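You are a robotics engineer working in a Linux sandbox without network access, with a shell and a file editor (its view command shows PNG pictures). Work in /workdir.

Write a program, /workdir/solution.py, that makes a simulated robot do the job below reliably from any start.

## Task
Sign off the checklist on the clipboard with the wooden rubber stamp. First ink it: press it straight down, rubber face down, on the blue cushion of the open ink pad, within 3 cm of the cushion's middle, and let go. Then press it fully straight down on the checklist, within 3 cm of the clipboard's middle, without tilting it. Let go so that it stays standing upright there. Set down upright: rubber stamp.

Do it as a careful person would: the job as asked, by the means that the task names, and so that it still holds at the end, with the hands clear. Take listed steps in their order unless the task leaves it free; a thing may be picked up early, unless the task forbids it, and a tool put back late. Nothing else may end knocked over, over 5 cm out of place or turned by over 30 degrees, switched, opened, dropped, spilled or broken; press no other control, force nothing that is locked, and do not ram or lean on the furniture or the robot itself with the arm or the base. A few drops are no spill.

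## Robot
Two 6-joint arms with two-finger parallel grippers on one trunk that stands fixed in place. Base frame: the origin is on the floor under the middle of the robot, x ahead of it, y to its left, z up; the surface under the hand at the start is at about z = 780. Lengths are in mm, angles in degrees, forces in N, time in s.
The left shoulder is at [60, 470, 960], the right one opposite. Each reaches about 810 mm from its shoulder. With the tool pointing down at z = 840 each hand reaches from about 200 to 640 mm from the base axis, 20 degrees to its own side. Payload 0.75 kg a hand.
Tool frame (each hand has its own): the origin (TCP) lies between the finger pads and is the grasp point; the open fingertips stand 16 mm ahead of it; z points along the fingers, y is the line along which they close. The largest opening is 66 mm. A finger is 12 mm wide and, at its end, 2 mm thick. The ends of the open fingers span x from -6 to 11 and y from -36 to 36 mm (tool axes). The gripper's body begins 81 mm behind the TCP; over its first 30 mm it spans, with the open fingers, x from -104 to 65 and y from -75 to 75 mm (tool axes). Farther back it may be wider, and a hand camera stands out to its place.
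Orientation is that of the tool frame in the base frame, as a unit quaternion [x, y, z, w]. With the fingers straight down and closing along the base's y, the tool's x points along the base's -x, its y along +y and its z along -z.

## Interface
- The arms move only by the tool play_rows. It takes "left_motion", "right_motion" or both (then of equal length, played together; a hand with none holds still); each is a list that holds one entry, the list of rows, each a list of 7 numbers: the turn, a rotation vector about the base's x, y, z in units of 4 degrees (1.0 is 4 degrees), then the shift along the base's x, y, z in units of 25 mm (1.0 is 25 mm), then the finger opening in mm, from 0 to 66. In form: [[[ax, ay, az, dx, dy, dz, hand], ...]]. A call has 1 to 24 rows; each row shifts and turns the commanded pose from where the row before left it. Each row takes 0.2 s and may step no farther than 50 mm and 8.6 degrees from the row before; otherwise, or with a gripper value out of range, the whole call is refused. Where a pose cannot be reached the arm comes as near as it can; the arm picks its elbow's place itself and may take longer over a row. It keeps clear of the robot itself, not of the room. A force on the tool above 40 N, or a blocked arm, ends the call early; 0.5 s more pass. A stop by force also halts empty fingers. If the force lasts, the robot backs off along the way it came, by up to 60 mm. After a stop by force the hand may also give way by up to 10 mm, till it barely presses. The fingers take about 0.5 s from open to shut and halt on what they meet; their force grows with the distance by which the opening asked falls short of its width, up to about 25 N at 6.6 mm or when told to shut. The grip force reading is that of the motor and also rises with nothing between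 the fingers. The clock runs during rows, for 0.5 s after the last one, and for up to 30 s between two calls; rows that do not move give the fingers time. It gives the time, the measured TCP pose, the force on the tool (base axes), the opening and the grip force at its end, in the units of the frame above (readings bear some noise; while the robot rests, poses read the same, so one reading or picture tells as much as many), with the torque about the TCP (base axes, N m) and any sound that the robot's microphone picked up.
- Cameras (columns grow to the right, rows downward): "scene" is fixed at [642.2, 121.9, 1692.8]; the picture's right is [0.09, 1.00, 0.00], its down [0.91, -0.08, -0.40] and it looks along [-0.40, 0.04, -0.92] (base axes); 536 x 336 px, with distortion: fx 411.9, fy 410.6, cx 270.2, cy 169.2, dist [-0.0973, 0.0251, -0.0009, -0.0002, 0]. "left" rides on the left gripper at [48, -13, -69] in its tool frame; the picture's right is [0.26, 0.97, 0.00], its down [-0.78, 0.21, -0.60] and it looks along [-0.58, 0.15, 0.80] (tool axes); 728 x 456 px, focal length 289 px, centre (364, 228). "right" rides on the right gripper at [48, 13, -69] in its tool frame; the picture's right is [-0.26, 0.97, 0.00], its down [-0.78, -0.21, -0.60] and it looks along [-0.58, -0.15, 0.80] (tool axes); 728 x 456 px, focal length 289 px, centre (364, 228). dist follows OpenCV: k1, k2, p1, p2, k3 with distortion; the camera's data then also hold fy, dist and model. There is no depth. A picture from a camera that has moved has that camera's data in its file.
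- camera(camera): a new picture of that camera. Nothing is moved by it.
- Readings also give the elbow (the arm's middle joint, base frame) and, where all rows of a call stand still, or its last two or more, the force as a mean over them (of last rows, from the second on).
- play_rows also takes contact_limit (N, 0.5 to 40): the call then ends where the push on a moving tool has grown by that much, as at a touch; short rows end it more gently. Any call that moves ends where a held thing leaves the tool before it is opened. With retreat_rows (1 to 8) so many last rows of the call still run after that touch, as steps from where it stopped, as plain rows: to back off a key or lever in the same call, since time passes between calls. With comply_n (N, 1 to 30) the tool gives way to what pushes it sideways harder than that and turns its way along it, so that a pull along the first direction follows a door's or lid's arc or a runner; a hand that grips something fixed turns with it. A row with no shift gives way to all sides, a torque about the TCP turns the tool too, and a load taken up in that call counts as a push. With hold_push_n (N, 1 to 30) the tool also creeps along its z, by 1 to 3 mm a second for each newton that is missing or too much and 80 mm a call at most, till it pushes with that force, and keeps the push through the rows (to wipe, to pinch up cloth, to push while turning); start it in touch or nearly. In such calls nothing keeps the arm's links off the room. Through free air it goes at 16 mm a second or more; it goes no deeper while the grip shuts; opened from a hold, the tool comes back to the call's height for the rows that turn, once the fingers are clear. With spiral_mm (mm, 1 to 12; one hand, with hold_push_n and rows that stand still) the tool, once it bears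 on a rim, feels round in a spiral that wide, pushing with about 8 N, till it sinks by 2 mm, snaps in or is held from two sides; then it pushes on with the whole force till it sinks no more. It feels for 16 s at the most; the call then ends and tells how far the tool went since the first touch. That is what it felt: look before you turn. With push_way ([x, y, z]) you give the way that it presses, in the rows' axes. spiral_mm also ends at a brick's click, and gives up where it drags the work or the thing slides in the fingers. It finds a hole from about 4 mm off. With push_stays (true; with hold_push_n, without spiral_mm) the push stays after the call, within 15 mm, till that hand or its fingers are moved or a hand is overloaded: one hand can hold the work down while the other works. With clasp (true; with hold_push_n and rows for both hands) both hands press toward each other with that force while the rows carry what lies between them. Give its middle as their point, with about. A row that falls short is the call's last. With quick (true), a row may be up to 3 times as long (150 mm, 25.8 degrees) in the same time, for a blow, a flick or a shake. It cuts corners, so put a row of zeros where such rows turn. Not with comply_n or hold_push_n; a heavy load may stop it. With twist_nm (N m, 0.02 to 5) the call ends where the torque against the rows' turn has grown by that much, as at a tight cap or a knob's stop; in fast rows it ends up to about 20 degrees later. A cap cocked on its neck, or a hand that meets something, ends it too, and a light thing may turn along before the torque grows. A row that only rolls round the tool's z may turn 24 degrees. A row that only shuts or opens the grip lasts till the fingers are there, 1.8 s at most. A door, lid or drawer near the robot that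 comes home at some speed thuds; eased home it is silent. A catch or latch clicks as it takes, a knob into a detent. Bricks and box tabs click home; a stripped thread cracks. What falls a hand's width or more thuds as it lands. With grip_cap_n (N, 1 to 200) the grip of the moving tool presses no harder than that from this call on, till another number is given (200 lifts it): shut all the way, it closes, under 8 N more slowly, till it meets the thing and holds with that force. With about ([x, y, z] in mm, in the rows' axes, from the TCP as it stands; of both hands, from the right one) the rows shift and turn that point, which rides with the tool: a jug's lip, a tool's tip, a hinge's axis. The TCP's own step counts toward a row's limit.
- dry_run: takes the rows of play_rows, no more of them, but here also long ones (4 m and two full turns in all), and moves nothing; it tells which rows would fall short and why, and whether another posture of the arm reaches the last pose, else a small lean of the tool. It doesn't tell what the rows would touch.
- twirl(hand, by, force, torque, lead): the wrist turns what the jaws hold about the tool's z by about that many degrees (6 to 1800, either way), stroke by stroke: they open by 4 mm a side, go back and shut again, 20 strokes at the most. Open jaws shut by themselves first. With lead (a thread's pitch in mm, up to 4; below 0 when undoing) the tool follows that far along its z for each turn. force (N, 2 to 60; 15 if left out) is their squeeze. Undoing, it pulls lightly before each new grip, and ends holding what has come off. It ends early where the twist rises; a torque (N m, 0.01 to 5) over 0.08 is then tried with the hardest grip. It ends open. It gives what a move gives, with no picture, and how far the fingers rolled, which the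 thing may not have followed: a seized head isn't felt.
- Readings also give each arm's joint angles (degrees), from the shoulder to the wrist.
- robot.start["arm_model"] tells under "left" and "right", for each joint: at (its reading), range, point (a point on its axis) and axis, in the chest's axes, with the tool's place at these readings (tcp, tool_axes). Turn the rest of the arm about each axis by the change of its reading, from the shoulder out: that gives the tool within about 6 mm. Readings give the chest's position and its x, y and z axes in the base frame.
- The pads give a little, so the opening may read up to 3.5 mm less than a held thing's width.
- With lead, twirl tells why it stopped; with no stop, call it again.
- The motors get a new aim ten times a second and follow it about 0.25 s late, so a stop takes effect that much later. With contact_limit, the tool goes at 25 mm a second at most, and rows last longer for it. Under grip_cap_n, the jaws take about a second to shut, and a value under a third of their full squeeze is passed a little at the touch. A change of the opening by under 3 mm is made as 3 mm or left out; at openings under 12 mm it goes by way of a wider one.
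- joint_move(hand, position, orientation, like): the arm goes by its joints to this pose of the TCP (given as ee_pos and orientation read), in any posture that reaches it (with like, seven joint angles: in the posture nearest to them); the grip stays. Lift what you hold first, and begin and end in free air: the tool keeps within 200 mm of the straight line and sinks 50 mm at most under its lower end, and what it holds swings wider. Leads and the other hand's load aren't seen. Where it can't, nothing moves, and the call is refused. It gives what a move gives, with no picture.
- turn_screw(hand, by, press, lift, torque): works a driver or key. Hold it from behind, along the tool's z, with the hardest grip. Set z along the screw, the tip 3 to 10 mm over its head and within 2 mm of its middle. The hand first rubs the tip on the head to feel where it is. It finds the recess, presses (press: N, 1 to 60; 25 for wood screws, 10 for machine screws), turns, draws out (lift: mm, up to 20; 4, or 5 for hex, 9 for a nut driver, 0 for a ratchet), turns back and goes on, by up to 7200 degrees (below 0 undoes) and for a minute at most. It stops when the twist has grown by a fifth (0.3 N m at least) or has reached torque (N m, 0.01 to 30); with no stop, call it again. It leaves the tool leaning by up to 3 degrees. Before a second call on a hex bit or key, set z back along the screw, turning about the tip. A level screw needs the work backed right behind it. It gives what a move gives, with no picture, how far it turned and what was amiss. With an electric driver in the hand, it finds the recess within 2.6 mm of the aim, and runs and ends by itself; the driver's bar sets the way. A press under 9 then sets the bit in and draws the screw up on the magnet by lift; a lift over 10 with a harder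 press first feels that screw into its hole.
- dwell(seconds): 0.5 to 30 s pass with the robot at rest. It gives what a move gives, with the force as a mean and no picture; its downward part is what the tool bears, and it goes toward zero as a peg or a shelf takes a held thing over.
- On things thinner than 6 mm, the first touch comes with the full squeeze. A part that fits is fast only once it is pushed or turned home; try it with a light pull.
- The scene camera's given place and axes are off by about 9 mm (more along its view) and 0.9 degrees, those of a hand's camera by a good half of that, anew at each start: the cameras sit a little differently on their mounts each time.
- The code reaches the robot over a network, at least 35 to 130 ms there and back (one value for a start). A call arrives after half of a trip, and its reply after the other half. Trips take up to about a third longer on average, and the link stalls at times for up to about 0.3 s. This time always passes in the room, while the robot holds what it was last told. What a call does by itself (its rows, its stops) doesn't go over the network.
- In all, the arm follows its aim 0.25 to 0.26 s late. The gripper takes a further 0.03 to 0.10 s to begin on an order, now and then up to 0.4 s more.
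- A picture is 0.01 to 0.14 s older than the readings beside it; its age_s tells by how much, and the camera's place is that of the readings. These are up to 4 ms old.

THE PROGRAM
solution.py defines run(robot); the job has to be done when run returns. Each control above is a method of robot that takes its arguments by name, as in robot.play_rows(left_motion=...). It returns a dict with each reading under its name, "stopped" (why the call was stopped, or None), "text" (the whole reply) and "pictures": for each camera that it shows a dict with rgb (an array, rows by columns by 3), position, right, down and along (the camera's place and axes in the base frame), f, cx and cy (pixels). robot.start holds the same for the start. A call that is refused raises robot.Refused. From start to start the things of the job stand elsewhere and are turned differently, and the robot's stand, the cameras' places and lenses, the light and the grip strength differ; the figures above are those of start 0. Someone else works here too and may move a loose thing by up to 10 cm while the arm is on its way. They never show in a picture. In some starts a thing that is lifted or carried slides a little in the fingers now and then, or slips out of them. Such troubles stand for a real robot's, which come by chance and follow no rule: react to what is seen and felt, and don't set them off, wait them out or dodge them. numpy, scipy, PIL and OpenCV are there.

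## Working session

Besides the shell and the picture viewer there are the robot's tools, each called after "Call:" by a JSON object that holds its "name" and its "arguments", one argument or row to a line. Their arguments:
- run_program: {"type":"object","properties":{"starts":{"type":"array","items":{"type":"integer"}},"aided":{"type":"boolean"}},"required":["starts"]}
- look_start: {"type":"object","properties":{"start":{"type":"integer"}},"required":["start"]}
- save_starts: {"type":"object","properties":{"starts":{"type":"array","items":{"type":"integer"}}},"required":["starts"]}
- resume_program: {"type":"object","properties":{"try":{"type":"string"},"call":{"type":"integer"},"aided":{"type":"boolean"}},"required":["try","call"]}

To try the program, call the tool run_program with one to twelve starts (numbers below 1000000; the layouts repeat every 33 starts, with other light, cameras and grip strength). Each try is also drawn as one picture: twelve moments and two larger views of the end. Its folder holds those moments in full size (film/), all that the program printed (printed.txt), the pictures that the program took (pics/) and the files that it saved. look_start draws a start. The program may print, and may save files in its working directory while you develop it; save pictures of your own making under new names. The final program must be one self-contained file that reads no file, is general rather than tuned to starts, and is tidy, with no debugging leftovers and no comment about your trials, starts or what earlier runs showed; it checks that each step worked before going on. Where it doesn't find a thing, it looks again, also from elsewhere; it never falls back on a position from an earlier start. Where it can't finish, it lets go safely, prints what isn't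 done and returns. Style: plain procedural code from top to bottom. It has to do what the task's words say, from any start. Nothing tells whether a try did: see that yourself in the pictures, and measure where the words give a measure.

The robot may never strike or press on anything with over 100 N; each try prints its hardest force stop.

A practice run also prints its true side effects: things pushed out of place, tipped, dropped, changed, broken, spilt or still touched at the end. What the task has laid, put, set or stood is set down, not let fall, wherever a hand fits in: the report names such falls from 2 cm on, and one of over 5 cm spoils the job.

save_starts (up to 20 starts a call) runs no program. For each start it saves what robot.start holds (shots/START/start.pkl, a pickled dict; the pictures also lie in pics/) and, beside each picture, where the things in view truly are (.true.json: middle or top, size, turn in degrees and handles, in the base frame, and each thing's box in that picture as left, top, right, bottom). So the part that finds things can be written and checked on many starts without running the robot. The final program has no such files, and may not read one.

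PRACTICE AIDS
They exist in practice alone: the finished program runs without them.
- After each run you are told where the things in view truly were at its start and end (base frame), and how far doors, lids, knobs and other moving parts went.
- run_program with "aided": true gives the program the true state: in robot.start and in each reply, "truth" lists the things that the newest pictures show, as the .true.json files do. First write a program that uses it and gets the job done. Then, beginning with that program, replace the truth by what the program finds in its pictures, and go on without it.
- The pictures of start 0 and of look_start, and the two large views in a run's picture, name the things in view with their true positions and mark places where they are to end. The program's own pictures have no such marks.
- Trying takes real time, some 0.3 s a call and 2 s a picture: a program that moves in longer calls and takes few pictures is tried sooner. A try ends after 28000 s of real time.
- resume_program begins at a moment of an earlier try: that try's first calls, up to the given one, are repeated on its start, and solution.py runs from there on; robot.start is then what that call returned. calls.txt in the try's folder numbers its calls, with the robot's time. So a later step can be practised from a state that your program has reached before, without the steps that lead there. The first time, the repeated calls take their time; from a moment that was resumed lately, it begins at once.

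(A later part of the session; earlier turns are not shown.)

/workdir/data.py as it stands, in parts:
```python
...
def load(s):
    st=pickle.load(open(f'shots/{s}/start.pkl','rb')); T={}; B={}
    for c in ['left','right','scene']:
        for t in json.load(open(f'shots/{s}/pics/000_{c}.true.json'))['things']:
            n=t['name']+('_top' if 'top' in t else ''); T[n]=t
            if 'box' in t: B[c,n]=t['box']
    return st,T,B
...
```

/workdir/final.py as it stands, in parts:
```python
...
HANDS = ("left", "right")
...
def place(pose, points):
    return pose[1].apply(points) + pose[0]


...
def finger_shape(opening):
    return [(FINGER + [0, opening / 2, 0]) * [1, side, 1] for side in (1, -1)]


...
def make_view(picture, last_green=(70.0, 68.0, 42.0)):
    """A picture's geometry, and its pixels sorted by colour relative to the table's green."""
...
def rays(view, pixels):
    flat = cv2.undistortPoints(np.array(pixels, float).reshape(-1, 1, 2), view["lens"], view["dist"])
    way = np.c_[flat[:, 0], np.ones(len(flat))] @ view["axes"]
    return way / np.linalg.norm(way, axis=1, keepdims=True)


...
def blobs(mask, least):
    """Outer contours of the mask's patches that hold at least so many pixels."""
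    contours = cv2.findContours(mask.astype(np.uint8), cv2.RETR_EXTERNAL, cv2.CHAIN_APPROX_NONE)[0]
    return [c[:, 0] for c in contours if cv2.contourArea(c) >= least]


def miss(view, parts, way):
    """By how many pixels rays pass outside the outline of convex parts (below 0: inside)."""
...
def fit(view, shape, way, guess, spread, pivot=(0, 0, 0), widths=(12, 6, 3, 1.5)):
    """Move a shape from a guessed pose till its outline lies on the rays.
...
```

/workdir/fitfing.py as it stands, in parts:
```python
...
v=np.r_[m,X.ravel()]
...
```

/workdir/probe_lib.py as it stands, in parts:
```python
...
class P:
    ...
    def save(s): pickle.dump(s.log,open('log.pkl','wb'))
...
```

```bash
cd /workdir && cat src/c_arm.py src/d_job.py
```

```text
# ---------------------------------------------------------------- the arms

def tool_rot(bearing, tilt):
    """Fingers down, then leaned by tilt toward the bearing; the camera is on the underside."""
    return turn("z", bearing) * turn("y", 180 - tilt)


def strain(hand, pose):
    """How awkward a tool pose is for an arm: 0 is easy, infinite is not to be used."""
    position, axes = pose[0], pose[1].as_matrix()
    wrist = position - HAND_LENGTH * axes[:, 2] - SHOULDER[hand]
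    span = np.linalg.norm(wrist)
    if not 230 < span < MAX_SPAN:
        return np.inf
    out = np.array([wrist[0], wrist[1], 0.0]) / np.hypot(wrist[0], wrist[1])
    side = np.array([-out[1], out[0], 0.0])
    rise = np.arcsin(wrist[2] / span) + np.arccos(
        (UPPER_ARM ** 2 + span ** 2 - FOREARM ** 2) / (2 * UPPER_ARM * span))
    forearm = (wrist - UPPER_ARM * (np.cos(rise) * out + np.sin(rise) * UP)) / FOREARM
    hinge = np.cross(forearm, axes[:, 2])
    bend = np.degrees(np.arccos(np.clip(forearm @ axes[:, 2], -1, 1)))
    twist = abs(np.degrees(np.arctan2(np.cross(side, hinge) @ forearm, side @ hinge)))
    roll = abs(np.degrees(np.arctan2(np.cross(hinge, axes[:, 1]) @ axes[:, 2], hinge @ axes[:, 1])))
    body = position + GRIPPER_BODY @ axes.T
    floor = np.where(body[:, 0] < PLATFORM_X, PLATFORM_Z, TABLE_Z) + 22
    if not 20 < bend < 112 or twist > 115 or roll > 155 or np.any(body[:, 2] < floor):
        return np.inf
    return max(span - 520, 0) ** 2 / 90 + max(40 - bend, 0) + max(roll - 60, 0) / 8 + twist / 15


def route(hand, start, goal, steps):
    """Poses on the straight way from start to goal, turning the way that the wrist can."""
    def outward(position):
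        x, y, _ = position - SHOULDER[hand]
        return np.degrees(np.arctan2(y, x))

    def split(pose):
        closing = pose[1].apply([0.0, 1.0, 0.0])
        bearing = np.degrees(np.arctan2(-closing[0], closing[1]))
        return wrap(bearing - outward(pose[0])), turn("z", -bearing) * pose[1]

    (swing0, rest0), (swing1, rest1) = split(start), split(goal)
    change = (rest1 * rest0.inv()).as_rotvec()
    poses = []
    for part in np.linspace(0, 1, steps + 1):
        position = start[0] + part * (goal[0] - start[0])
        bearing = outward(position) + swing0 + part * (swing1 - swing0)
        poses.append((position, turn("z", bearing) * Rot.from_rotvec(part * change) * rest0))
    return poses


def degrees_apart(first, second):
    return np.degrees((first[1] * second[1].inv()).magnitude())


def shifted(pose, by):
    return pose[0] + by, pose[1]


def tool_pose(bot, hand):
    return np.array(bot["read"][hand + "_ee_pos"]), Rot.from_quat(bot["read"][hand + "_orientation"])


def play(bot, hand, poses):
    """Move the arm's aim by the steps between poses. False if the robot stopped the move."""
    rows = [[*((b[1] * a[1].inv()).as_rotvec(degrees=True) / 4).tolist(),
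             *((b[0] - a[0]) / 25).tolist(), bot["opening"][hand]] for a, b in zip(poses, poses[1:])]
    for first in range(0, len(rows), 24):
        bot["read"] = bot["robot"].play_rows(**{hand + "_motion": [rows[first:first + 24]]})
        if bot["read"]["stopped"]:
            return False
    return True


def holds_stamp(bot, hand):
    return 24 < bot["read"][hand + "_opening"] < 36


def move(bot, hand, goal, within=8.0, pace=30.0):
    """Go to a pose, adding what the soft joints fall short. True if the tool got near it."""
    stops = 0
    for _ in range(7):
        start = tool_pose(bot, hand)
        coarse = route(hand, start, goal, 12)
        steps = max(np.linalg.norm(goal[0] - start[0]) / pace,
                    12 * max(map(degrees_apart, coarse, coarse[1:])) / (pace / 5))
        stops += not play(bot, hand, route(hand, start, goal, int(steps) + 1))
        if stops > 1 or (bot["opening"][hand] == SHUT and not holds_stamp(bot, hand)):
            return False
        now = tool_pose(bot, hand)
        if np.linalg.norm(goal[0] - now[0]) < within and degrees_apart(goal, now) < 1 + within / 3:
            return True
    return np.linalg.norm(goal[0] - now[0]) < within + 8


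def set_fingers(bot, hand, opening):
    bot["opening"][hand] = opening
    play(bot, hand, [tool_pose(bot, hand)] * 3)


def rise_to(bot, hand, height):
    pose = tool_pose(bot, hand)
    if pose[0][2] < height - 10:
        move(bot, hand, shifted(pose, UP * (height - pose[0][2])), within=15, pace=20)


def park(bot, hand):
    """Take an arm up and aside, out of the scene camera's sight of the table."""
    if np.linalg.norm(tool_pose(bot, hand)[0] - PARK[hand]) > 30:
        rise_to(bot, hand, CLEAR_Z)
        move(bot, hand, (PARK[hand], tool_rot(0, 0)), within=20, pace=35)


# ---------------------------------------------------------------- looking

def look(bot, camera):
    """A new view. For a hand's camera it also holds the tool's pose and the fingers' shape."""
    view = make_view(bot["robot"].camera(camera=camera)["pictures"][camera], bot["green"][camera])
    bot["green"][camera] = view["green"]
    if camera in HANDS:
        mount = bot["mount"][camera]
        rot = Rot.from_matrix(view["axes"].T @ mount["axes"])
        view["tool"] = (view["eye"] - rot.apply(mount["given"]), rot)
        view["eye"] = view["eye"] + rot.apply(mount["error"])
        view["covers"] = [place(view["tool"], part)
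                          for part in finger_shape(bot["read"][camera + "_opening"])]
    return view


def mount_error(view, opening):
    """How far a hand's camera sits from where the view has it, from the fingers' outlines."""
    contours = blobs(view["dark"], 3000)
    if not contours:
        return None
    way = rays(view, np.vstack(contours))
    tips = place(view["tool"], [[3, side * opening / 2, 10] for side in (1, -1)]) - view["eye"]
    nearness = way @ (tips / np.linalg.norm(tips, axis=1, keepdims=True)).T
    way = way[nearness.max(axis=1) > np.cos(np.radians(15))]
    if len(way) < 150:
        return None
    shape, offsets = finger_shape(opening), np.arange(-12, 13, 3)

    def agreement(offset):
        parts = [place(view["tool"], part + offset) for part in shape]
        return np.exp(-(miss(view, parts, way[::4]) / 5) ** 2).sum()

    rough = max((np.array([x, y, z]) for x in offsets for y in offsets for z in offsets), key=agreement)
    guess = (place(view["tool"], rough), view["tool"][1])
    pose, share, _ = fit(view, shape, way, guess, (5, 5, 5, 0.3, 0.3, 0.3), widths=(4, 2, 1.5))
    return -view["tool"][1].inv().apply(pose[0] - view["tool"][0]) if share > 0.7 else None


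def calibrate(bot, hand):
    """Measure once where a hand's camera sits; the background changes from look to look."""
    mount = bot["mount"][hand]
    for sideways in (0, 50, -50, 100):
        if mount["known"]:
            break
        if sideways:
            rise_to(bot, hand, CLEAR_Z)
            inward = -np.sign(SHOULDER[hand][1])
            move(bot, hand, (np.array([300, inward * (sideways - 200), 1000]), tool_rot(0, 0)), within=20)
        error = mount_error(look(bot, hand), bot["read"][hand + "_opening"])
        if error is not None:
            mount.update(error=error, known=True)
    return mount["known"]


def find(view, name, slack):
    return find_stamp(view, slack) if name == "stamp" else find_target(view, name, slack)


def survey(bot, names):
    """Park both arms and find the named things; the hands search for what stays unseen."""
    for hand in HANDS:
        park(bot, hand)
    view = look(bot, "scene")
    found = {name: find(view, name, SCENE_SLACK) for name in names}
    for hand in HANDS:
        for x, y in SEARCH_SPOTS:
            missing = [name for name in names if found[name] is None]
            if not missing:
                break
            move(bot, hand, (np.array([x, y * np.sign(SHOULDER[hand][1]), 1040]), tool_rot(0, 0)), within=20)
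            closer = look(bot, hand)
            found.update({name: find(closer, name, HAND_SLACK) for name in missing})
        park(bot, hand)
    return found, view


# ---------------------------------------------------------------- planning

def compose(first, second):
    return place(first, second[0]), first[1] * second[1]


def relative(frame, pose):
    """A pose as seen from another."""
    return frame[1].inv().apply(pose[0] - frame[0]), frame[1].inv() * pose[1]


def grip_pose(stamp, rot):
    """Where a tool of this orientation takes the knob, with its tips off the table."""
    position = place(stamp, KNOB) - rot.apply(GRIP_POINT)
    if lean(stamp) > 45:
        position = position - 7 * rot.apply(UP)
    return position, rot


def viewing_pose(grip):
    return place(grip, [30.0, 0.0, -90.0]), grip[1]


def settled(stamp):
    """The stamp's pose without the tilt and the height error that a camera's view adds."""
    if lean(stamp) < 20:
        return np.array([*stamp[0][:2], TABLE_Z + 7]), turn("z", heading(stamp))
    return stamp


def plan_transfer(stamp, spot, yaw=None, leeway=0.0):
    """The easiest hand and grip for standing the stamp on a spot, or None if there is none.

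    yaw is the wanted heading of the block there; leeway says how far short of the spot
    it may stand when the reach is long.
    """
    stamp, best = settled(stamp), None
    yaws = np.arange(0, 360, 15) if yaw is None else yaw + np.array([0, 180, -12, 12, 168, 192])
    for hand in HANDS:
        way = (spot - SHOULDER[hand]) * [1, 1, 0]
        short = -way / np.linalg.norm(way) * np.clip(np.linalg.norm(way) - 690, 0, leeway)
        for tilt in range(0, MAX_TILT + 1, 5):
            if best is not None and best["cost"] < tilt:
                break
            for bearing in range(0, 360, 15):
                hold = tool_rot(bearing, tilt)
                grip = grip_pose(stamp, stamp[1] * hold)
                cost = tilt + strain(hand, grip)
                if (not np.isfinite(cost) or abs(grip[1].apply([0, 1, 0])[2]) > 0.2
                        or not np.isfinite(strain(hand, viewing_pose(grip)))):
                    continue
                for end_yaw in yaws:
                    end = grip_pose((spot + short, turn("z", end_yaw)), turn("z", end_yaw) * hold)
                    total = cost + strain(hand, end) + degrees_apart(grip, end) / 20
                    total += 0 if yaw is None else abs(wrap(end_yaw - yaw, 180)) / 2
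                    if not np.isfinite(total) or (best is not None and total >= best["cost"]):
                        continue
                    carried = route(hand, shifted(grip, 35 * UP), shifted(end, 35 * UP), 8)
                    if all(np.isfinite(strain(hand, pose)) for pose in carried):
                        best = {"cost": total, "hand": hand, "grip": grip, "short": short,
                                "rot": turn("z", end_yaw), "tilt": tilt}
    return best


def free_spot(view):
    """The patch of bare table that both arms reach most easily, or None."""
    cell = 5.0
    x, y = np.meshgrid(np.arange(*WORK_X, cell), np.arange(*WORK_Y, cell))
    grid = np.c_[x.ravel(), y.ravel(), np.full(x.size, TABLE_Z)]
    bare = sample(view, view["table"], grid).reshape(x.shape).astype(np.uint8)
    bare = cv2.medianBlur(bare, 3)
    room = cell * cv2.distanceTransform(np.pad(bare, 1), cv2.DIST_L2, 5)[1:-1, 1:-1].ravel()
    reach = np.max([np.linalg.norm(grid - SHOULDER[hand], axis=1) for hand in HANDS], axis=0)
    best = np.argmin(np.where(room > 50, reach - 1.5 * np.minimum(room, 70), np.inf))
    return grid[best] if room[best] > 50 else None


# ---------------------------------------------------------------- handling the stamp

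def track_stamp(view, guess, spread):
    """The stamp's pose when it is known to be near a guess, or None."""
    shape = stamp_shape()
    parts = [place(guess, part) for part in shape]
    contours = [c for c in blobs(view["stamp"], 150) if np.median(miss(view, parts, rays(view, c))) < 15]
    way = outline(view, contours) if contours else []
    if len(way) < 60:
        return None
    pose, share, _ = fit(view, shape, way, guess, spread, KNOB, widths=(8, 4, 2, 1.5))
    return pose if share > 0.5 and shows_table(view, shape, pose) < 0.08 else None


def pick_up(bot, plan):
    """Steer the fingers round the knob and shut them. Gives the stamp's pose then, or None."""
    hand, rot = plan["hand"], plan["grip"][1]
    viewpoint = viewing_pose(plan["grip"])
    move(bot, hand, shifted(viewpoint, UP * max(CLEAR_Z + 20 - viewpoint[0][2], 0)), within=20, pace=35)
    if not calibrate(bot, hand):
        return None
    move(bot, hand, viewpoint, within=12)
    stamp = find_stamp(look(bot, hand), HAND_SLACK)
    if stamp is None or np.linalg.norm(place(stamp, KNOB) - plan["grip"][0]) > 55:
        return None
    for back in (45, 0, 0, 0, 0):
        grip = grip_pose(stamp, rot)
        if not move(bot, hand, shifted(grip, -back * rot.apply(UP)), within=5 if back else 1.5, pace=12):
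            return None
        view = look(bot, hand)
        stamp = track_stamp(view, stamp, (6, 6, 6, 3, 3, 5))
        if stamp is None:
            return None
        off = np.abs(relative(view["tool"], grip_pose(stamp, rot))[0])
        if np.all(off < [2.0, 2.5, 4.0]):
            break
    if np.any(off > [4.0, 6.0, 7.0]):
        return None
    set_fingers(bot, hand, SHUT)
    if not holds_stamp(bot, hand):
        return None
    bot["held"] = relative(view["tool"], stamp)
    return stamp


def look_holding(bot, hand):
    """A view in which the held stamp is measured anew, as it may slide; None if it is not there."""
    view = look(bot, hand)
    stamp = track_stamp(view, compose(view["tool"], bot["held"]), (4, 2, 6, 6, 6, 6))
    if stamp is None:
        return None
    bot["held"] = relative(view["tool"], stamp)
    view["covers"] += [place(stamp, part) for part in stamp_shape()]
    return view


def tool_for(bot, stamp):
    """The tool pose that puts the held stamp at a pose."""
    return compose(stamp, relative(bot["held"], (np.zeros(3), Rot.identity())))


def upright_on(surface, rot, yaw):
    """The orientation next to rot that stands square on a surface, at a yaw to it if given."""
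    if yaw is None:
        yaw = heading((None, surface[1].inv() * rot))
    return surface[1] * turn("z", yaw)


def line_up(bot, plan, name, surface):
    """Bring the rubber face square and close over its place. Gives the gap left, or None."""
    hand, rot = plan["hand"], plan["rot"]
    yaw = heading((None, surface[1].inv() * rot))
    for gap in (CARRY_LIFT - 10, 20, 20, 20, 20, 20):
        over = (surface[0] + plan["short"] + gap * surface[1].apply(UP), surface[1] * turn("z", yaw))
        goal = tool_for(bot, over)
        if not np.isfinite(strain(hand, goal)) and np.linalg.norm(goal[0] - tool_pose(bot, hand)[0]) > 40 and gap == 20:
            return None
        if not move(bot, hand, goal, within=2.5 if gap == 20 else 8, pace=18):
            return None
        view = look_holding(bot, hand)
        if view is None:
            return None
        if name in TARGETS:
            seen = find_target(view, name, HAND_SLACK, surface)
            if seen is None:
                return None
            flips = round(heading((None, surface[1].inv() * seen[1])) / 180)
            surface = (seen[0], seen[1] * turn("z", 180 * flips))
        stamp = compose(view["tool"], bot["held"])
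        there = relative((surface[0] + plan["short"], surface[1] * turn("z", yaw)), stamp)
        if np.hypot(*there[0][:2]) < 4 and lean(there) < 2 and gap == 20:
            break
    return there[0][2] if np.hypot(*there[0][:2]) < 9 and lean(there) < 5 else None


def press_down(bot, hand, gap, force):
    """Lower the stamp straight down till it bears with a force, then take that force off."""
    start = tool_pose(bot, hand)
    free_air, beyond = None, 0.0
    for _ in range(30):
        now = tool_pose(bot, hand)
        aim = (np.array([*(start[0][:2] + now[0][:2]) / 2, now[0][2] - 4]), now[1])
        if not play(bot, hand, route(hand, now, aim, 2)) or not holds_stamp(bot, hand):
            return False
        height = tool_pose(bot, hand)[0][2]
        push = bot["read"][hand + "_force"][2]
        sunk = now[0][2] - height
        if sunk > 2.5 and start[0][2] - height < gap - 2:
            free_air = push
        beyond = 0.0 if sunk > 2.5 else beyond + 4 - sunk
        if start[0][2] - height > gap - 10 and sunk < 1.5 and push > (free_air or FRICTION_N) + force:
            now = tool_pose(bot, hand)
            play(bot, hand, [now] * 3)
            return play(bot, hand, route(hand, now, shifted(now, beyond * UP), 4)) and holds_stamp(bot, hand)
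        if start[0][2] - height > gap + 20:
            break
    return False


def let_go(bot, hand):
    """Open the fingers and lift them straight off the knob."""
    set_fingers(bot, hand, OPEN)
    pose = tool_pose(bot, hand)
    move(bot, hand, shifted(pose, 50 * UP), within=12, pace=10)


def stands_on(view, name, slack):
    """Whether a view shows the stamp upright near the target's middle; None if it can't tell."""
    stamp = find_stamp(view, slack)
    if stamp is None:
        return None
    view["covers"] += [place(stamp, part) for part in stamp_shape()]
    target = find_target(view, name, slack)
    if target is None:
        return None
    there = relative(target, stamp)
    return bool(np.hypot(*there[0][:2]) < ACCEPTED[name] and lean(there) < 10)


def transfer(bot, plan, name, surface):
    """Carry the stamp to a surface and press it down. True if it was pressed and let go there."""
    hand = plan["hand"]
    stamp = pick_up(bot, plan)
    if stamp is None:
        let_go(bot, hand)
        return False
    error = (place(stamp, KNOB) - plan["grip"][0]) * [1, 1, 0]
    lifted = shifted(tool_pose(bot, hand), (CARRY_LIFT - 7) * UP)
    gap = None
    if move(bot, hand, lifted, within=8, pace=10):
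        gap = line_up(bot, plan, name, shifted(surface, error))
    pressed = gap is not None and press_down(bot, hand, gap, PRESS_N if name in TARGETS else 3.0)
    if not pressed and holds_stamp(bot, hand):
        move(bot, hand, shifted(lifted, [0, 0, 0]), pace=18)
        press_down(bot, hand, CARRY_LIFT - 7, 3.0)
    let_go(bot, hand)
    return pressed


def stamp_on(bot, name):
    """Press the stamp on a target and leave it standing there. True once that is seen."""
    for _ in range(8):
        found, view = survey(bot, ("stamp", name))
        stamp, target = found["stamp"], found[name]
        if stamp is None or target is None:
            print("Cannot find the", "stamp." if stamp is None else name + ".")
            return False
        surface = (np.array([*target[0][:2], TARGETS[name][2]]), turn("z", heading(target)))
        if name == "cushion":
            plan = plan_transfer(stamp, surface[0], yaw=heading(target))
        else:
            plan = plan_transfer(stamp, surface[0], leeway=12.0)
        if plan is None:
            spot = free_spot(view)
            plan = None if spot is None else plan_transfer(stamp, spot)
            if plan is None:
                print("No arm can take the stamp toward the", name + ".")
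                return False
            transfer(bot, plan, "table", (spot, Rot.identity()))
        elif transfer(bot, plan, name, surface):
            hand = plan["hand"]
            move(bot, hand, (place(tool_pose(bot, hand), [60, 0, -60]), tool_pose(bot, hand)[1]), within=15)
            good = stands_on(look(bot, hand), name, HAND_SLACK)
            if good is None:
                park(bot, hand)
                good = stands_on(look(bot, "scene"), name, SCENE_SLACK)
            if good:
                return True
    return False


def run(robot):
    bot = {"robot": robot, "read": robot.start, "opening": dict.fromkeys(HANDS, OPEN),
           "green": {}, "mount": {}}
    for camera, picture in robot.start["pictures"].items():
        view = make_view(picture)
        bot["green"][camera] = view["green"]
        if camera in HANDS:
            position, rot = tool_pose(bot, camera)
            bot["mount"][camera] = {"given": rot.inv().apply(view["eye"] - position),
                                    "axes": rot.inv().apply(view["axes"]),
                                    "error": np.zeros(3), "known": False}
    if not stamp_on(bot, "cushion"):
        print("Not done: the stamp is not inked, and the checklist is not stamped.")
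    elif not stamp_on(bot, "checklist"):
        print("Not done: the stamp is inked, but does not stand pressed on the checklist.")
    else:
        print("Done: the stamp was inked and stands on the checklist.")
    for hand in HANDS:
        park(bot, hand)
```

```bash
cd /workdir && cat src/z_dev.py mk.sh mont.py data.py; ls; ls runs
```

```text
# ---- development tracing
import pickle as _pk
_T = open("trace.txt", "w"); _PICS = []; _BOT = {}
def _p(*a): print(f"{_BOT['b']['read']['clock']:6.1f}" if _BOT else '', *a, file=_T, flush=True)
def _f(p): return 'None' if p is None else f"{np.round(p[0],1).tolist()} z{np.round(np.degrees(p[1].apply(UP)[:2]),1).tolist()} yaw {heading(p):.0f}"
def _wrap(name, show):
    f = globals()[name]
    def g(*a, **k):
        if a and isinstance(a[0], dict) and 'robot' in a[0]: _BOT['b'] = a[0]
        r = f(*a, **k); s = show(r, *a, **k)
        if s: _p(name, s)
        return r
    globals()[name] = g
def _play(r, bot, h, poses):
    d = bot['read']
    print(d['clock'], h, len(poses) - 1, np.round(poses[-1][0] - poses[0][0], 1), d[h + '_ee_pos'], d[h + '_force'], d[h + '_opening'], d[h + '_joint angles'], d['stopped'] or '', file=_M, flush=True)
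    return None if r else 'STOP ' + str(d['stopped'])
_M = open("moves.txt", "w")
class _R:
    def __init__(s, r): s.r = r; s.start = r.start
    def __getattr__(s, n): return getattr(s.r, n)
    def camera(s, camera):
        r = s.r.camera(camera=camera); b = _BOT['b']
        t = {x['name'] + ('_top' if 'top' in x else ''): x for x in r.get('truth', [])}
        _PICS.append(dict(tag=camera, pic=r['pictures'][camera], truth=t, read={k: v for k, v in b['read'].items() if k not in ('pictures', 'arm_model')}, mount={h: dict(m) for h, m in b['mount'].items()}))
        st = t.get('rubber stamp')
        _p(f'PIC {len(_PICS)-1} {camera}', f"true stamp {st['centre']} yaw {st['yaw']} tilt {st['tilt']}" if st else '')
        return r
_wrap('park', lambda r, *a: None)
_wrap('play', _play)
_wrap('move', lambda r, bot, h, g, **k: None if r else f'FAILED {np.round(g[0]).tolist()} at {tool_pose(bot, h)[0].tolist()} op {bot["read"][h + "_opening"]}')
_wrap('find_stamp', lambda r, *a, **k: _f(r))
_wrap('find_target', lambda r, v, n, *a, **k: n + ' ' + _f(r))
_wrap('track_stamp', lambda r, v, *a, **k: _f(r) + ('' if r is None else f" knob in tool {relative(v['tool'], (place(r, KNOB), r[1]))[0].round(1).tolist()}"))
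_wrap('mount_error', lambda r, *a: str(None if r is None else r.round(1)))
_wrap('plan_transfer', lambda r, *a, **k: 'None' if r is None else f"{r['hand']} tilt {r['tilt']} cost {r['cost']:.0f} grip {_f(r['grip'])} end yaw {heading((0, r['rot'])):.0f}")
_wrap('free_spot', lambda r, *a: str(r))
_wrap('set_fingers', lambda r, bot, h, o: f"{o} -> {bot['read'][h + '_opening']} at {bot['read'][h + '_ee_pos']}")
_wrap('press_down', lambda r, bot, h, *a: f"{a} {r} at {bot['read'][h + '_ee_pos']}")
_wrap('line_up', lambda r, *a: str(r))
_wrap('stands_on', lambda r, *a: str(r))
_wrap('transfer', lambda r, b, p, n, *a: f'{n} {r}')
_run = run
def run(robot):
    try: _run(_R(robot))
    finally:
        _pk.dump(_PICS, open('log.pkl', 'wb')); _T.close(); _M.close()
#!/bin/sh
cd /workdir; cat src/a_head.py src/b_vision.py src/c_arm.py src/d_job.py > final.py
if [ "$1" = final ]; then cp final.py solution.py; else cat final.py src/z_dev.py > solution.py; fi
import sys,pickle
from PIL import Image, ImageDraw
log=pickle.load(open(sys.argv[1]+'/log.pkl','rb')); idx=[int(a) for a in sys.argv[2:]]
c=2; im=Image.new('RGB',(728*c,456*((len(idx)+c-1)//c)))
for j,i in enumerate(idx):
    a=Image.fromarray(log[i]['pic']['rgb']); ImageDraw.Draw(a).text((5,5),f"{i} {log[i]['tag']}",fill=(255,0,0)); im.paste(a,(728*(j%c),456*(j//c)))
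im.save('m.png')
import pickle, json, numpy as np, cv2
def load(s):
    st=pickle.load(open(f'shots/{s}/start.pkl','rb')); T={}; B={}
    for c in ['left','right','scene']:
        for t in json.load(open(f'shots/{s}/pics/000_{c}.true.json'))['things']:
            n=t['name']+('_top' if 'top' in t else ''); T[n]=t
            if 'box' in t: B[c,n]=t['box']
    return st,T,B
def proj(p,X):
    Y=(np.atleast_2d(X)-p['position'])@np.array([p['right'],p['down'],p['along']]).T
    K=np.array([[p['f'],0,p['cx']],[0,p.get('fy',p['f']),p['cy']],[0,0,1]])
    return cv2.projectPoints(Y,np.zeros(3),np.zeros(3),K,np.array(p.get('dist',np.zeros(5))))[0][:,0]
col.py
crop.py
crops.png
data.py
evalplan.py
evalvis.py
final.py
fingcal.pkl
fitfing.py
fitmodel.py
m.png
mk.sh
mont.py
pics
probe_lib.py
reach.py
runs
sheet0.png
sheet1.png
sheet2.png
sheet3.png
shots
solution.py
src
start0
t.py
tab.py
vis0.py
003_start0
004_start1
005_start11
005_start19
005_start29
006_start1
```

```bash
cd /workdir && ./mk.sh && python -c "import solution" && rm -f trace.txt moves.txt; echo ok
```

```text
ok
```

Call:
{"name": "run_program", "arguments": {
  "starts": [6],
  "aided": true
}}

```text
start 6: the program ran to its end; ended at 141 s after 98 calls; force stops 0; side effects: none; picture: runs/007_start6/film.png
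truly, at the start (base frame, mm): rubber stamp middle [436.0, -122.0, 819.0], turned -90.0 degrees; ink pad top [367.0, -327.0, 794.0], turned -101.0 degrees; clipboard middle [399.0, 110.0, 789.0], turned -178.0 degrees; ink pad middle [403.0, -334.0, 788.0], turned -101.0 degrees
truly, at the end (base frame, mm): rubber stamp middle [436.0, -122.0, 819.0], turned -90.0 degrees; ink pad top [367.0, -327.0, 794.0], turned -101.0 degrees; clipboard middle [399.0, 110.0, 789.0], turned -178.0 degrees; ink pad middle [403.0, -334.0, 788.0], turned -101.0 degrees
Not done: the stamp is not inked, and the checklist is not stamped.
```

```bash
cd /workdir && cat runs/007_start6/trace.txt | head -70; cut -c1-220 runs/007_start6/moves.txt | head -30
```

```text
   6.6 PIC 0 scene true stamp [436.0, -122.0, 819.0] yaw -90.0 tilt 0
   6.6 find_stamp [442.8, -119.4, 783.1] z[-0.3, -0.0] yaw 92
   6.6 find_target cushion [372.9, -318.3, 798.0] z[-0.2, 0.1] yaw 78
   6.6 plan_transfer right tilt 0 cost 1 grip [444.2, -119.7, 847.0] z[0.0, -0.0] yaw 167 end yaw 78
  11.2 PIC 1 right true stamp [436.0, -122.0, 819.0] yaw -90.0 tilt 0
  11.2 mount_error None
  13.1 PIC 2 right true stamp [436.0, -122.0, 819.0] yaw -90.0 tilt 0
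  13.1 mount_error None
  14.7 PIC 3 right true stamp [436.0, -122.0, 819.0] yaw -90.0 tilt 0
  14.7 mount_error None
  16.5 PIC 4 right true stamp [436.0, -122.0, 819.0] yaw -90.0 tilt 0
  16.5 mount_error None
  17.8 set_fingers 66.0 -> 66.0 at [299.9, -105.3, 1005.1]
  19.3 transfer cushion False
  23.1 PIC 5 scene true stamp [436.0, -122.0, 819.0] yaw -90.0 tilt 0
  23.1 find_stamp [442.9, -119.3, 782.8] z[-0.3, -0.0] yaw 93
  23.1 find_target cushion [373.1, -318.4, 797.1] z[-0.2, 0.1] yaw 78
  23.1 plan_transfer right tilt 0 cost 1 grip [444.4, -119.7, 847.0] z[0.0, -0.0] yaw 168 end yaw 78
  27.7 PIC 6 right true stamp [436.0, -122.0, 819.0] yaw -90.0 tilt 0
  27.7 mount_error None
  29.6 PIC 7 right true stamp [436.0, -122.0, 819.0] yaw -90.0 tilt 0
  29.6 mount_error None
  31.2 PIC 8 right true stamp [436.0, -122.0, 819.0] yaw -90.0 tilt 0
  31.2 mount_error None
  33.2 PIC 9 right true stamp [436.0, -122.0, 819.0] yaw -90.0 tilt 0
  33.2 mount_error None
  34.4 set_fingers 66.0 -> 66.0 at [301.6, -108.3, 1005.2]
  36.2 transfer cushion False
  40.1 PIC 10 scene true stamp [436.0, -122.0, 819.0] yaw -90.0 tilt 0
  40.1 find_stamp [442.1, -119.8, 782.9] z[-0.3, 0.0] yaw 90
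  40.1 find_target cushion [373.2, -318.0, 797.4] z[-0.3, 0.1] yaw 78
  40.1 plan_transfer right tilt 0 cost 1 grip [443.6, -120.2, 847.0] z[0.0, -0.0] yaw 165 end yaw 78
  44.8 PIC 11 right true stamp [436.0, -122.0, 819.0] yaw -90.0 tilt 0
  44.8 mount_error None
  46.7 PIC 12 right true stamp [436.0, -122.0, 819.0] yaw -90.0 tilt 0
  46.7 mount_error None
  48.4 PIC 13 right true stamp [436.0, -122.0, 819.0] yaw -90.0 tilt 0
  48.4 mount_error None
  50.2 PIC 14 right true stamp [436.0, -122.0, 819.0] yaw -90.0 tilt 0
  50.2 mount_error None
  51.4 set_fingers 66.0 -> 66.0 at [298.2, -104.8, 1004.9]
  53.2 transfer cushion False
  57.0 PIC 15 scene true stamp [436.0, -122.0, 819.0] yaw -90.0 tilt 0
  57.0 find_stamp [442.7, -119.2, 783.0] z[-0.3, -0.1] yaw 93
  57.0 find_target cushion [373.3, -318.2, 797.1] z[-0.3, 0.1] yaw 78
  57.0 plan_transfer right tilt 0 cost 1 grip [444.1, -119.6, 847.0] z[0.0, -0.0] yaw 168 end yaw 78
  61.9 PIC 16 right true stamp [436.0, -122.0, 819.0] yaw -90.0 tilt 0
  61.9 mount_error None
  63.8 PIC 17 right true stamp [436.0, -122.0, 819.0] yaw -90.0 tilt 0
  63.8 mount_error None
  65.6 PIC 18 right true stamp [436.0, -122.0, 819.0] yaw -90.0 tilt 0
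  65.6 mount_error None
  67.4 PIC 19 right true stamp [436.0, -122.0, 819.0] yaw -90.0 tilt 0
  67.4 mount_error None
  68.6 set_fingers 66.0 -> 66.0 at [302.0, -106.1, 1007.6]
  70.2 transfer cushion False
  74.0 PIC 20 scene true stamp [436.0, -122.0, 819.0] yaw -90.0 tilt 0
  74.0 find_stamp [442.7, -119.3, 782.9] z[-0.3, -0.0] yaw 92
  74.0 find_target cushion [373.0, -318.1, 797.4] z[-0.3, 0.1] yaw 78
  74.0 plan_transfer right tilt 0 cost 1 grip [444.2, -119.7, 847.0] z[0.0, -0.0] yaw 167 end yaw 78
  78.8 PIC 21 right true stamp [436.0, -122.0, 819.0] yaw -90.0 tilt 0
  78.8 mount_error None
  80.6 PIC 22 right true stamp [436.0, -122.0, 819.0] yaw -90.0 tilt 0
  80.6 mount_error None
  82.2 PIC 23 right true stamp [436.0, -122.0, 819.0] yaw -90.0 tilt 0
  82.2 mount_error None
  84.2 PIC 24 right true stamp [436.0, -122.0, 819.0] yaw -90.0 tilt 0
  84.2 mount_error None
  85.5 set_fingers 66.0 -> 66.0 at [298.5, -101.8, 1005.8]
  87.3 transfer cushion False
4.3 left 18 [ -9.9 628.1   9.7] [277.6, 636.2, 1067.2] [-8.2, -8.3, -5.4] 66.0 [-38.4, -15.3, 0.0, 105.0, 1.4, 91.6, -38.5] 
6.6 right 9 [-115.6 -282.7  -10.1] [278.0, -639.3, 1062.6] [-8.3, 7.2, -6.1] 66.0 [-38.4, -15.5, 0.0, 105.9, 0.7, 89.9, -38.6] 
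11.2 right 16 [ 137.   526.2 -112.6] [420.9, -116.5, 949.1] [-14.4, -14.0, -4.9] 66.0 [44.6, 32.0, 0.0, 64.5, -0.5, 84.2, 57.2] 
13.1 right 5 [-120.9  -33.5   50.9] [302.2, -145.6, 989.5] [10.4, 12.2, 1.9] 66.0 [53.4, 10.7, 0.0, 89.8, -0.2, 80.8, 54.2] 
14.7 right 4 [  -2.2 -104.4   10.5] [295.1, -248.2, 1005.2] [10.1, 9.4, 3.6] 66.0 [43.2, -5.7, 0.0, 107.2, 0.2, 78.6, 42.6] 
16.5 right 5 [  4.9 148.2  -5.2] [299.7, -106.6, 1005.4] [-7.8, -12.2, -5.8] 66.0 [56.5, 14.4, 0.0, 81.5, 0.1, 82.7, 56.3] 
17.8 right 2 [0. 0. 0.] [299.9, -105.3, 1005.1] [-7.7, -13.9, -4.7] 66.0 [56.6, 14.6, 0.0, 81.2, 0.1, 82.8, 56.4] 
19.3 right 5 [ 0.  0. 50.] [299.5, -103.9, 1055.5] [-10.0, -13.9, -8.3] 66.0 [56.8, 14.6, 0.0, 71.6, 0.1, 92.5, 56.6] 
23.1 right 16 [ -19.5 -536.1    4.5] [279.0, -635.8, 1063.1] [-7.3, 6.6, -6.1] 66.0 [-37.7, -15.5, 0.0, 106.0, 0.8, 90.3, -37.7] 
27.7 right 16 [ 136.1  522.4 -113.1] [415.2, -121.0, 944.5] [-13.1, -13.3, -3.8] 66.0 [44.8, 30.7, 0.0, 67.7, -0.7, 82.6, 56.9] 
29.6 right 5 [-115.2  -29.    55.5] [303.9, -141.2, 990.9] [10.1, 13.1, -0.1] 66.0 [53.4, 11.4, 0.0, 88.5, 0.0, 81.2, 53.9] 
31.2 right 4 [  -3.9 -108.8    9.1] [296.3, -248.5, 1006.6] [9.7, 10.0, 3.2] 66.0 [42.9, -5.8, 0.0, 107.0, 0.4, 78.6, 42.3] 
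33.2 right 5 [  3.7 148.5  -6.6] [301.1, -109.4, 1004.9] [-8.2, -12.7, -5.9] 66.0 [56.2, 14.4, 0.0, 81.5, 0.0, 83.1, 56.2] 
34.4 right 2 [0. 0. 0.] [301.6, -108.3, 1005.2] [-7.3, -13.1, -5.7] 66.0 [56.3, 14.6, 0.0, 81.2, 0.0, 83.2, 56.3] 
36.2 right 6 [ 0.  0. 50.] [300.9, -107.1, 1054.9] [-9.4, -14.1, -8.0] 66.0 [56.4, 14.6, 0.0, 71.7, 0.0, 92.8, 56.4] 
40.1 right 16 [ -20.9 -532.9    5.1] [281.9, -637.8, 1063.5] [-8.4, 7.2, -6.5] 66.0 [-37.5, -15.1, 0.0, 105.4, 0.6, 90.0, -37.3] 
44.8 right 16 [ 132.7  525.3 -113.5] [410.2, -119.1, 944.8] [-12.1, -13.0, -4.9] 66.0 [45.2, 30.0, 0.0, 68.7, -0.4, 82.0, 59.8] 
46.7 right 5 [-110.2  -30.9   55.2] [305.4, -142.6, 991.2] [10.3, 12.8, 0.6] 66.0 [53.2, 11.3, 0.0, 88.6, 0.0, 81.1, 53.6] 
48.4 right 4 [  -5.4 -107.4    8.8] [298.0, -248.1, 1003.8] [9.1, 9.7, 2.4] 66.0 [43.0, -5.3, 0.0, 106.9, 0.0, 78.4, 42.5] 
50.2 right 5 [  2.  148.1  -3.8] [297.9, -105.7, 1004.5] [-7.6, -13.4, -5.4] 66.0 [56.9, 14.4, 0.0, 81.6, -0.1, 82.7, 56.9] 
51.4 right 2 [0. 0. 0.] [298.2, -104.8, 1004.9] [-6.9, -12.6, -5.1] 66.0 [56.9, 14.6, 0.0, 81.3, -0.1, 82.8, 57.0] 
53.2 right 6 [ 0.  0. 50.] [298.2, -104.4, 1052.6] [-8.2, -12.8, -8.9] 66.0 [57.0, 14.6, 0.0, 72.2, -0.1, 92.2, 57.1] 
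57.0 right 16 [ -18.2 -535.6    7.4] [277.7, -638.0, 1067.5] [-6.5, 6.6, -7.5] 66.0 [-38.3, -15.6, 0.0, 105.1, 0.8, 91.1, -38.6] 
61.9 right 16 [ 137.1  524.7 -117.5] [417.0, -120.2, 942.8] [-14.8, -13.5, -4.4] 66.0 [44.6, 31.1, 0.0, 67.3, -0.4, 82.4, 56.7] 
63.8 right 5 [-117.   -29.8   57.2] [305.8, -145.1, 992.6] [10.3, 12.9, 1.6] 66.0 [52.9, 11.1, 0.0, 88.7, 0.0, 81.5, 53.7] 
65.6 right 4 [  -5.8 -104.9    7.4] [296.1, -247.2, 1004.5] [9.5, 11.3, 4.0] 66.0 [43.4, -5.6, 0.0, 107.2, 0.0, 78.3, 42.7] 
67.4 right 5 [  3.9 147.2  -4.5] [301.6, -107.6, 1007.1] [-8.2, -13.5, -5.4] 66.0 [56.3, 14.6, 0.0, 80.8, 0.0, 83.6, 56.4] 
68.6 right 2 [0. 0. 0.] [302.0, -106.1, 1007.6] [-7.7, -14.0, -5.5] 66.0 [56.4, 14.9, 0.0, 80.4, 0.0, 83.7, 56.4] 
70.2 right 5 [ 0.  0. 50.] [300.7, -102.6, 1056.0] [-9.1, -14.7, -8.4] 66.0 [56.8, 15.2, 0.0, 70.6, 0.0, 93.1, 56.8] 
74.0 right 16 [ -20.7 -537.4    4. ] [279.0, -635.9, 1062.5] [-7.1, 7.6, -5.4] 66.0 [-37.7, -15.2, 0.0, 105.7, 0.7, 90.6, -38.0] 
```

```bash
cd /workdir && python mont.py runs/007_start6 1 2 3 4
```

```text
(no output)
```

View /workdir/m.png

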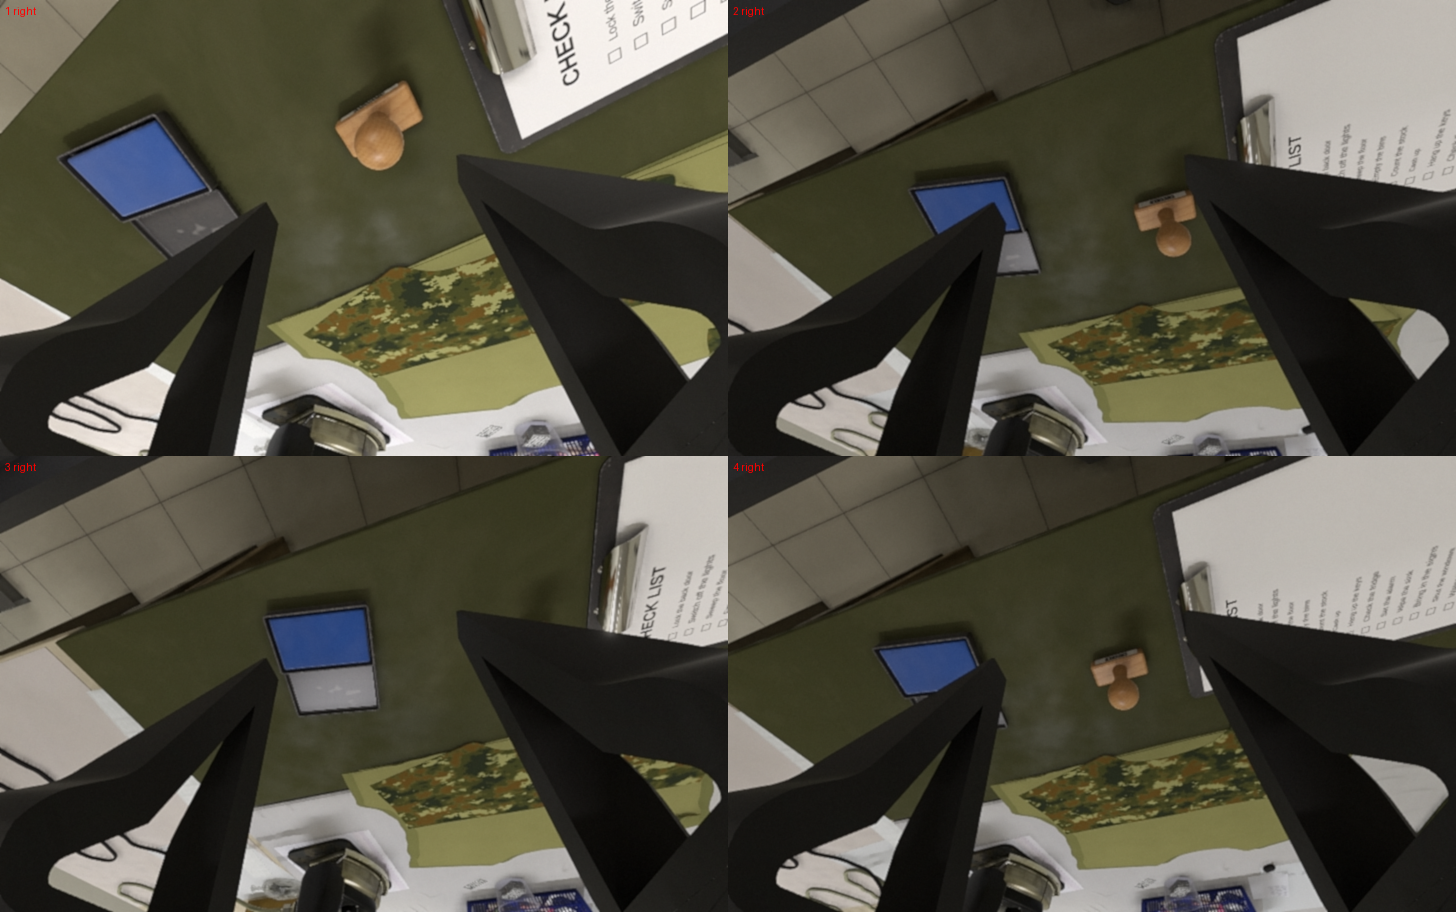

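```bash
cd /workdir && cat > dbg1.py <<'E'
import pickle,sys,numpy as np,cv2
from final import *
from PIL import Image
log=pickle.load(open('runs/007_start6/log.pkl','rb'))
def mkview(e, usemount=True):
    cam=e['tag']; view=make_view(e['pic'])
    if cam in HANDS:
        mount=e['mount'][cam]
        rot = Rot.from_matrix(view["axes"].T @ mount["axes"])
        view["tool"] = (view["eye"] - rot.apply(mount["given"]), rot)
        if usemount: view["eye"] = view["eye"] + rot.apply(mount["error"])
        view["covers"] = [place(view["tool"], part) for part in finger_shape(e["read"][cam + "_opening"])]
    return view
if __name__=='__main__':
  for i in (1,2,3,4):
    e=log[i]; v=mkview(e); op=e['read']['right_opening']
    print(v['tool'][0], e['read']['right_ee_pos'], v['green'], e['mount']['right']['given'])
    contours = blobs(v["dark"], 3000); print([len(c) for c in contours])
    way = rays(v, np.vstack(contours))
    tips = place(v["tool"], [[3, side * op / 2, 10] for side in (1, -1)]) - v["eye"]
    nearness = way @ (tips / np.linalg.norm(tips, axis=1, keepdims=True)).T
    way = way[nearness.max(axis=1) > np.cos(np.radians(15))]; print(len(way))
    shape, offsets = finger_shape(op), np.arange(-12, 13, 3)
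    def agreement(offset):
        parts = [place(v["tool"], part + offset) for part in shape]
        return np.exp(-(miss(v, parts, way[::4]) / 5) ** 2).sum()
    rough = max((np.array([x, y, z]) for x in offsets for y in offsets for z in offsets), key=agreement)
    print(rough, agreement(rough))
    guess = (place(v["tool"], rough), v["tool"][1])
    pose, share, _ = fit(v, shape, way, guess, (5, 5, 5, 0.3, 0.3, 0.3), widths=(4, 2, 1.5))
    print(share, -v["tool"][1].inv().apply(pose[0] - v["tool"][0]))
    if i==3: Image.fromarray((v['dark']*255).astype(np.uint8)).save('m.png')
E
python dbg1.py; sed -n 1,60p fitfing.py
```

```text
[ 421.43583789 -115.58982634  949.46153601] [420.9, -116.5, 949.1] [74.3592   73.358246 46.354942] [ 47.82047287  13.42137335 -68.27356086]
[1022, 1586, 808]
611
[-3  0  3] 78.21370776061423
0.5351882160392799 [ 2.77062612  0.57963233 -3.55038943]
[ 301.83229144 -145.74305562  989.53773263] [302.2, -145.6, 989.5] [57.33735  56.459087 35.657444] [ 47.82047287  13.42137335 -68.27356086]
[1298, 1445, 354]
683
[-3  0  3] 61.6790824580615
0.21376281112737922 [  8.32398225  -1.71762194 -19.37031068]
[ 294.71086306 -248.43507742 1005.50707522] [295.1, -248.2, 1005.2] [59.984287 59.092632 37.42182 ] [ 47.82047287  13.42137335 -68.27356086]
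[314, 1279, 388, 1378, 394]
564
[-3  0  3] 94.8096313716805
0.5585106382978723 [ 4.75517902 -0.21220649 -8.59146195]
[ 299.59516942 -106.30157892 1005.34624212] [299.7, -106.6, 1005.4] [56.68125  55.76362  35.191242] [ 47.82047287  13.42137335 -68.27356086]
[1361, 1613, 302]
609
[-6 -3 12] 67.33994455490888
0.33825944170771755 [  7.12722916   5.17114285 -22.38975058]
from vis0 import *
from data import load
from scipy.sparse import lil_matrix
def grey_dark(p):
    t=table_colour(p); im=cv2.GaussianBlur(p['rgb'].astype(np.float32),(0,0),1.)
    return (im[...,1]-im[...,2]<.45*(t[1]-t[2]))&(im.max(2)<1.15*t[1])
obs=[]; ids={}
def add(p,r,h,key):
    sg=1 if h=='left' else -1; A=np.array([[0.2561*sg, 0.9667, 0], [-0.7758, 0.2055*sg, -0.5966], [-0.5766, 0.1528*sg, 0.8026]]); uv=outline(grey_dark(p))
    uv=uv[(uv[:,1]>110)&(uv[:,1]<255)&(uv[:,0]>205)&(uv[:,0]<523)][::2]
    obs.append(dict(p=p,uv=uv,d=rays(p,uv)@axes(p).T@A,eye=np.array([47.7,-12.6*sg,-68.4]),op=r[h+'_opening'],id=ids.setdefault(key,len(ids)),key=key))
for s in range(40):
    st,_,_=load(s)
    for h in ('left','right'): add(st['pictures'][h],st,h,(s,h))
print(obs[0]['eye'],obs[1]['eye'])
for s in (11,19,29):
    for e in pickle.load(open(f'runs/005_start{s}/log.pkl','rb')):
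        if e['tag'] in('fingers 66','fingers 50'): add(e['pic'],e['read'],'left',(s,'left'))
def model(m,op):
    V=np.array([[m[0],2,16],[m[3],0.3,16],[m[5],0.3,16],[m[6],m[7],-45],[m[8],m[9],-45]])
    return [(V+[0,op/2,0])*[1,s,1] for s in(1,-1)]
def one(m,o,x): return gap(model(m,o['op']),o['eye']+x[:3],Rot.from_rotvec(x[3:],degrees=True).apply(o['d']))*289+.45
rob=lambda r,s: r/np.sqrt(1+(r/s)**2)
m=np.array([5,2,16,5,0,-5,-12,2,25,20.]); n=len(ids); X=np.zeros((n,6))
N=[len(o['d']) for o in obs]; S=lil_matrix((sum(N)+6*n,10+6*n),dtype=int); S[:sum(N),:10]=1
for i,o in enumerate(obs): S[sum(N[:i]):sum(N[:i+1]),10+6*o['id']:16+6*o['id']]=1
for i in range(6*n): S[sum(N)+i,10+i]=1
def each(m,scs):
    for o in obs[:80]+obs[80::2]:
        for sc in scs: X[o['id'],:3]=least_squares(lambda x:np.r_[rob(one(m,o,np.r_[x,0,0,0]),sc),3*x/4],X[o['id'],:3]).x
import sys
if len(sys.argv)>1: m=np.array(eval(sys.argv[1]))
each(m,(8,4)); print(X.mean(0).round(1),X.std(0).round(1))
v=np.r_[m,X.ravel()]
for sc in (4,2,1):
    f=lambda v: np.concatenate([rob(one(v[:10],o,v[10+6*o['id']:16+6*o['id']]),sc) for o in obs]+[(3*v[10:].reshape(-1,6)/[3,3,3,.3,.3,.3]).ravel()])
    v=least_squares(f,v,jac_sparsity=S,max_nfev=30,x_scale=1.).x; print(v[:10].round(2))
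X=v[10:].reshape(-1,6); print('mean',X.mean(0).round(2),'sd',X.std(0).round(2),'max',abs(X).max(0).round(1)); print('L',X[::2].mean(0).round(2),'R',X[1::2].mean(0).round(2))
print([ (int((abs(one(v[:10],o,X[o['id']]))<1.5).sum())) for o in obs])
print([ round(float(np.median(abs(e[abs(e)<3]))),1) for o in obs for e in [one(v[:10],o,X[o['id']])]])
pickle.dump({k:X[i] for k,i in ids.items()},open('fingcal.pkl','wb'))
```

```bash
cd /workdir && cat > dbg2.py <<'E'
from dbg1 import *
def proj(view,P):
    seen=(np.atleast_2d(P)-view['eye'])@view['axes'].T
    return cv2.projectPoints(seen,np.zeros(3),np.zeros(3),view['lens'],view['dist'])[0][:,0]
if __name__=='__main__':
  ims=[]
  for i,off in ((1,[2.77,.58,-3.55]),(3,[4.75,-.2,-8.6]),(2,[2.77,.58,-3.55]),(4,[2.77,.58,-3.55])):
    e=log[i]; v=mkview(e); op=e['read']['right_opening']
    im=np.clip(e['pic']['rgb'].astype(float)*2.2,0,255).astype(np.uint8)
    for c in blobs(v['dark'],3000): im[c[:,1],c[:,0]]=(255,0,0)
    im=cv2.resize(im,None,fx=2,fy=2,interpolation=cv2.INTER_NEAREST)
    for part in finger_shape(op):
        uv=proj(v,place(v['tool'],part-off))*2+.5
        cv2.polylines(im,[cv2.convexHull(uv.astype(np.int32))],True,(0,255,255),1)
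    ims.append(im[200:620,380:1120])
  Image.fromarray(np.vstack([np.hstack(ims[:2]),np.hstack(ims[2:])])).save('m.png')
E
python dbg2.py
```

```text
(no output)
```

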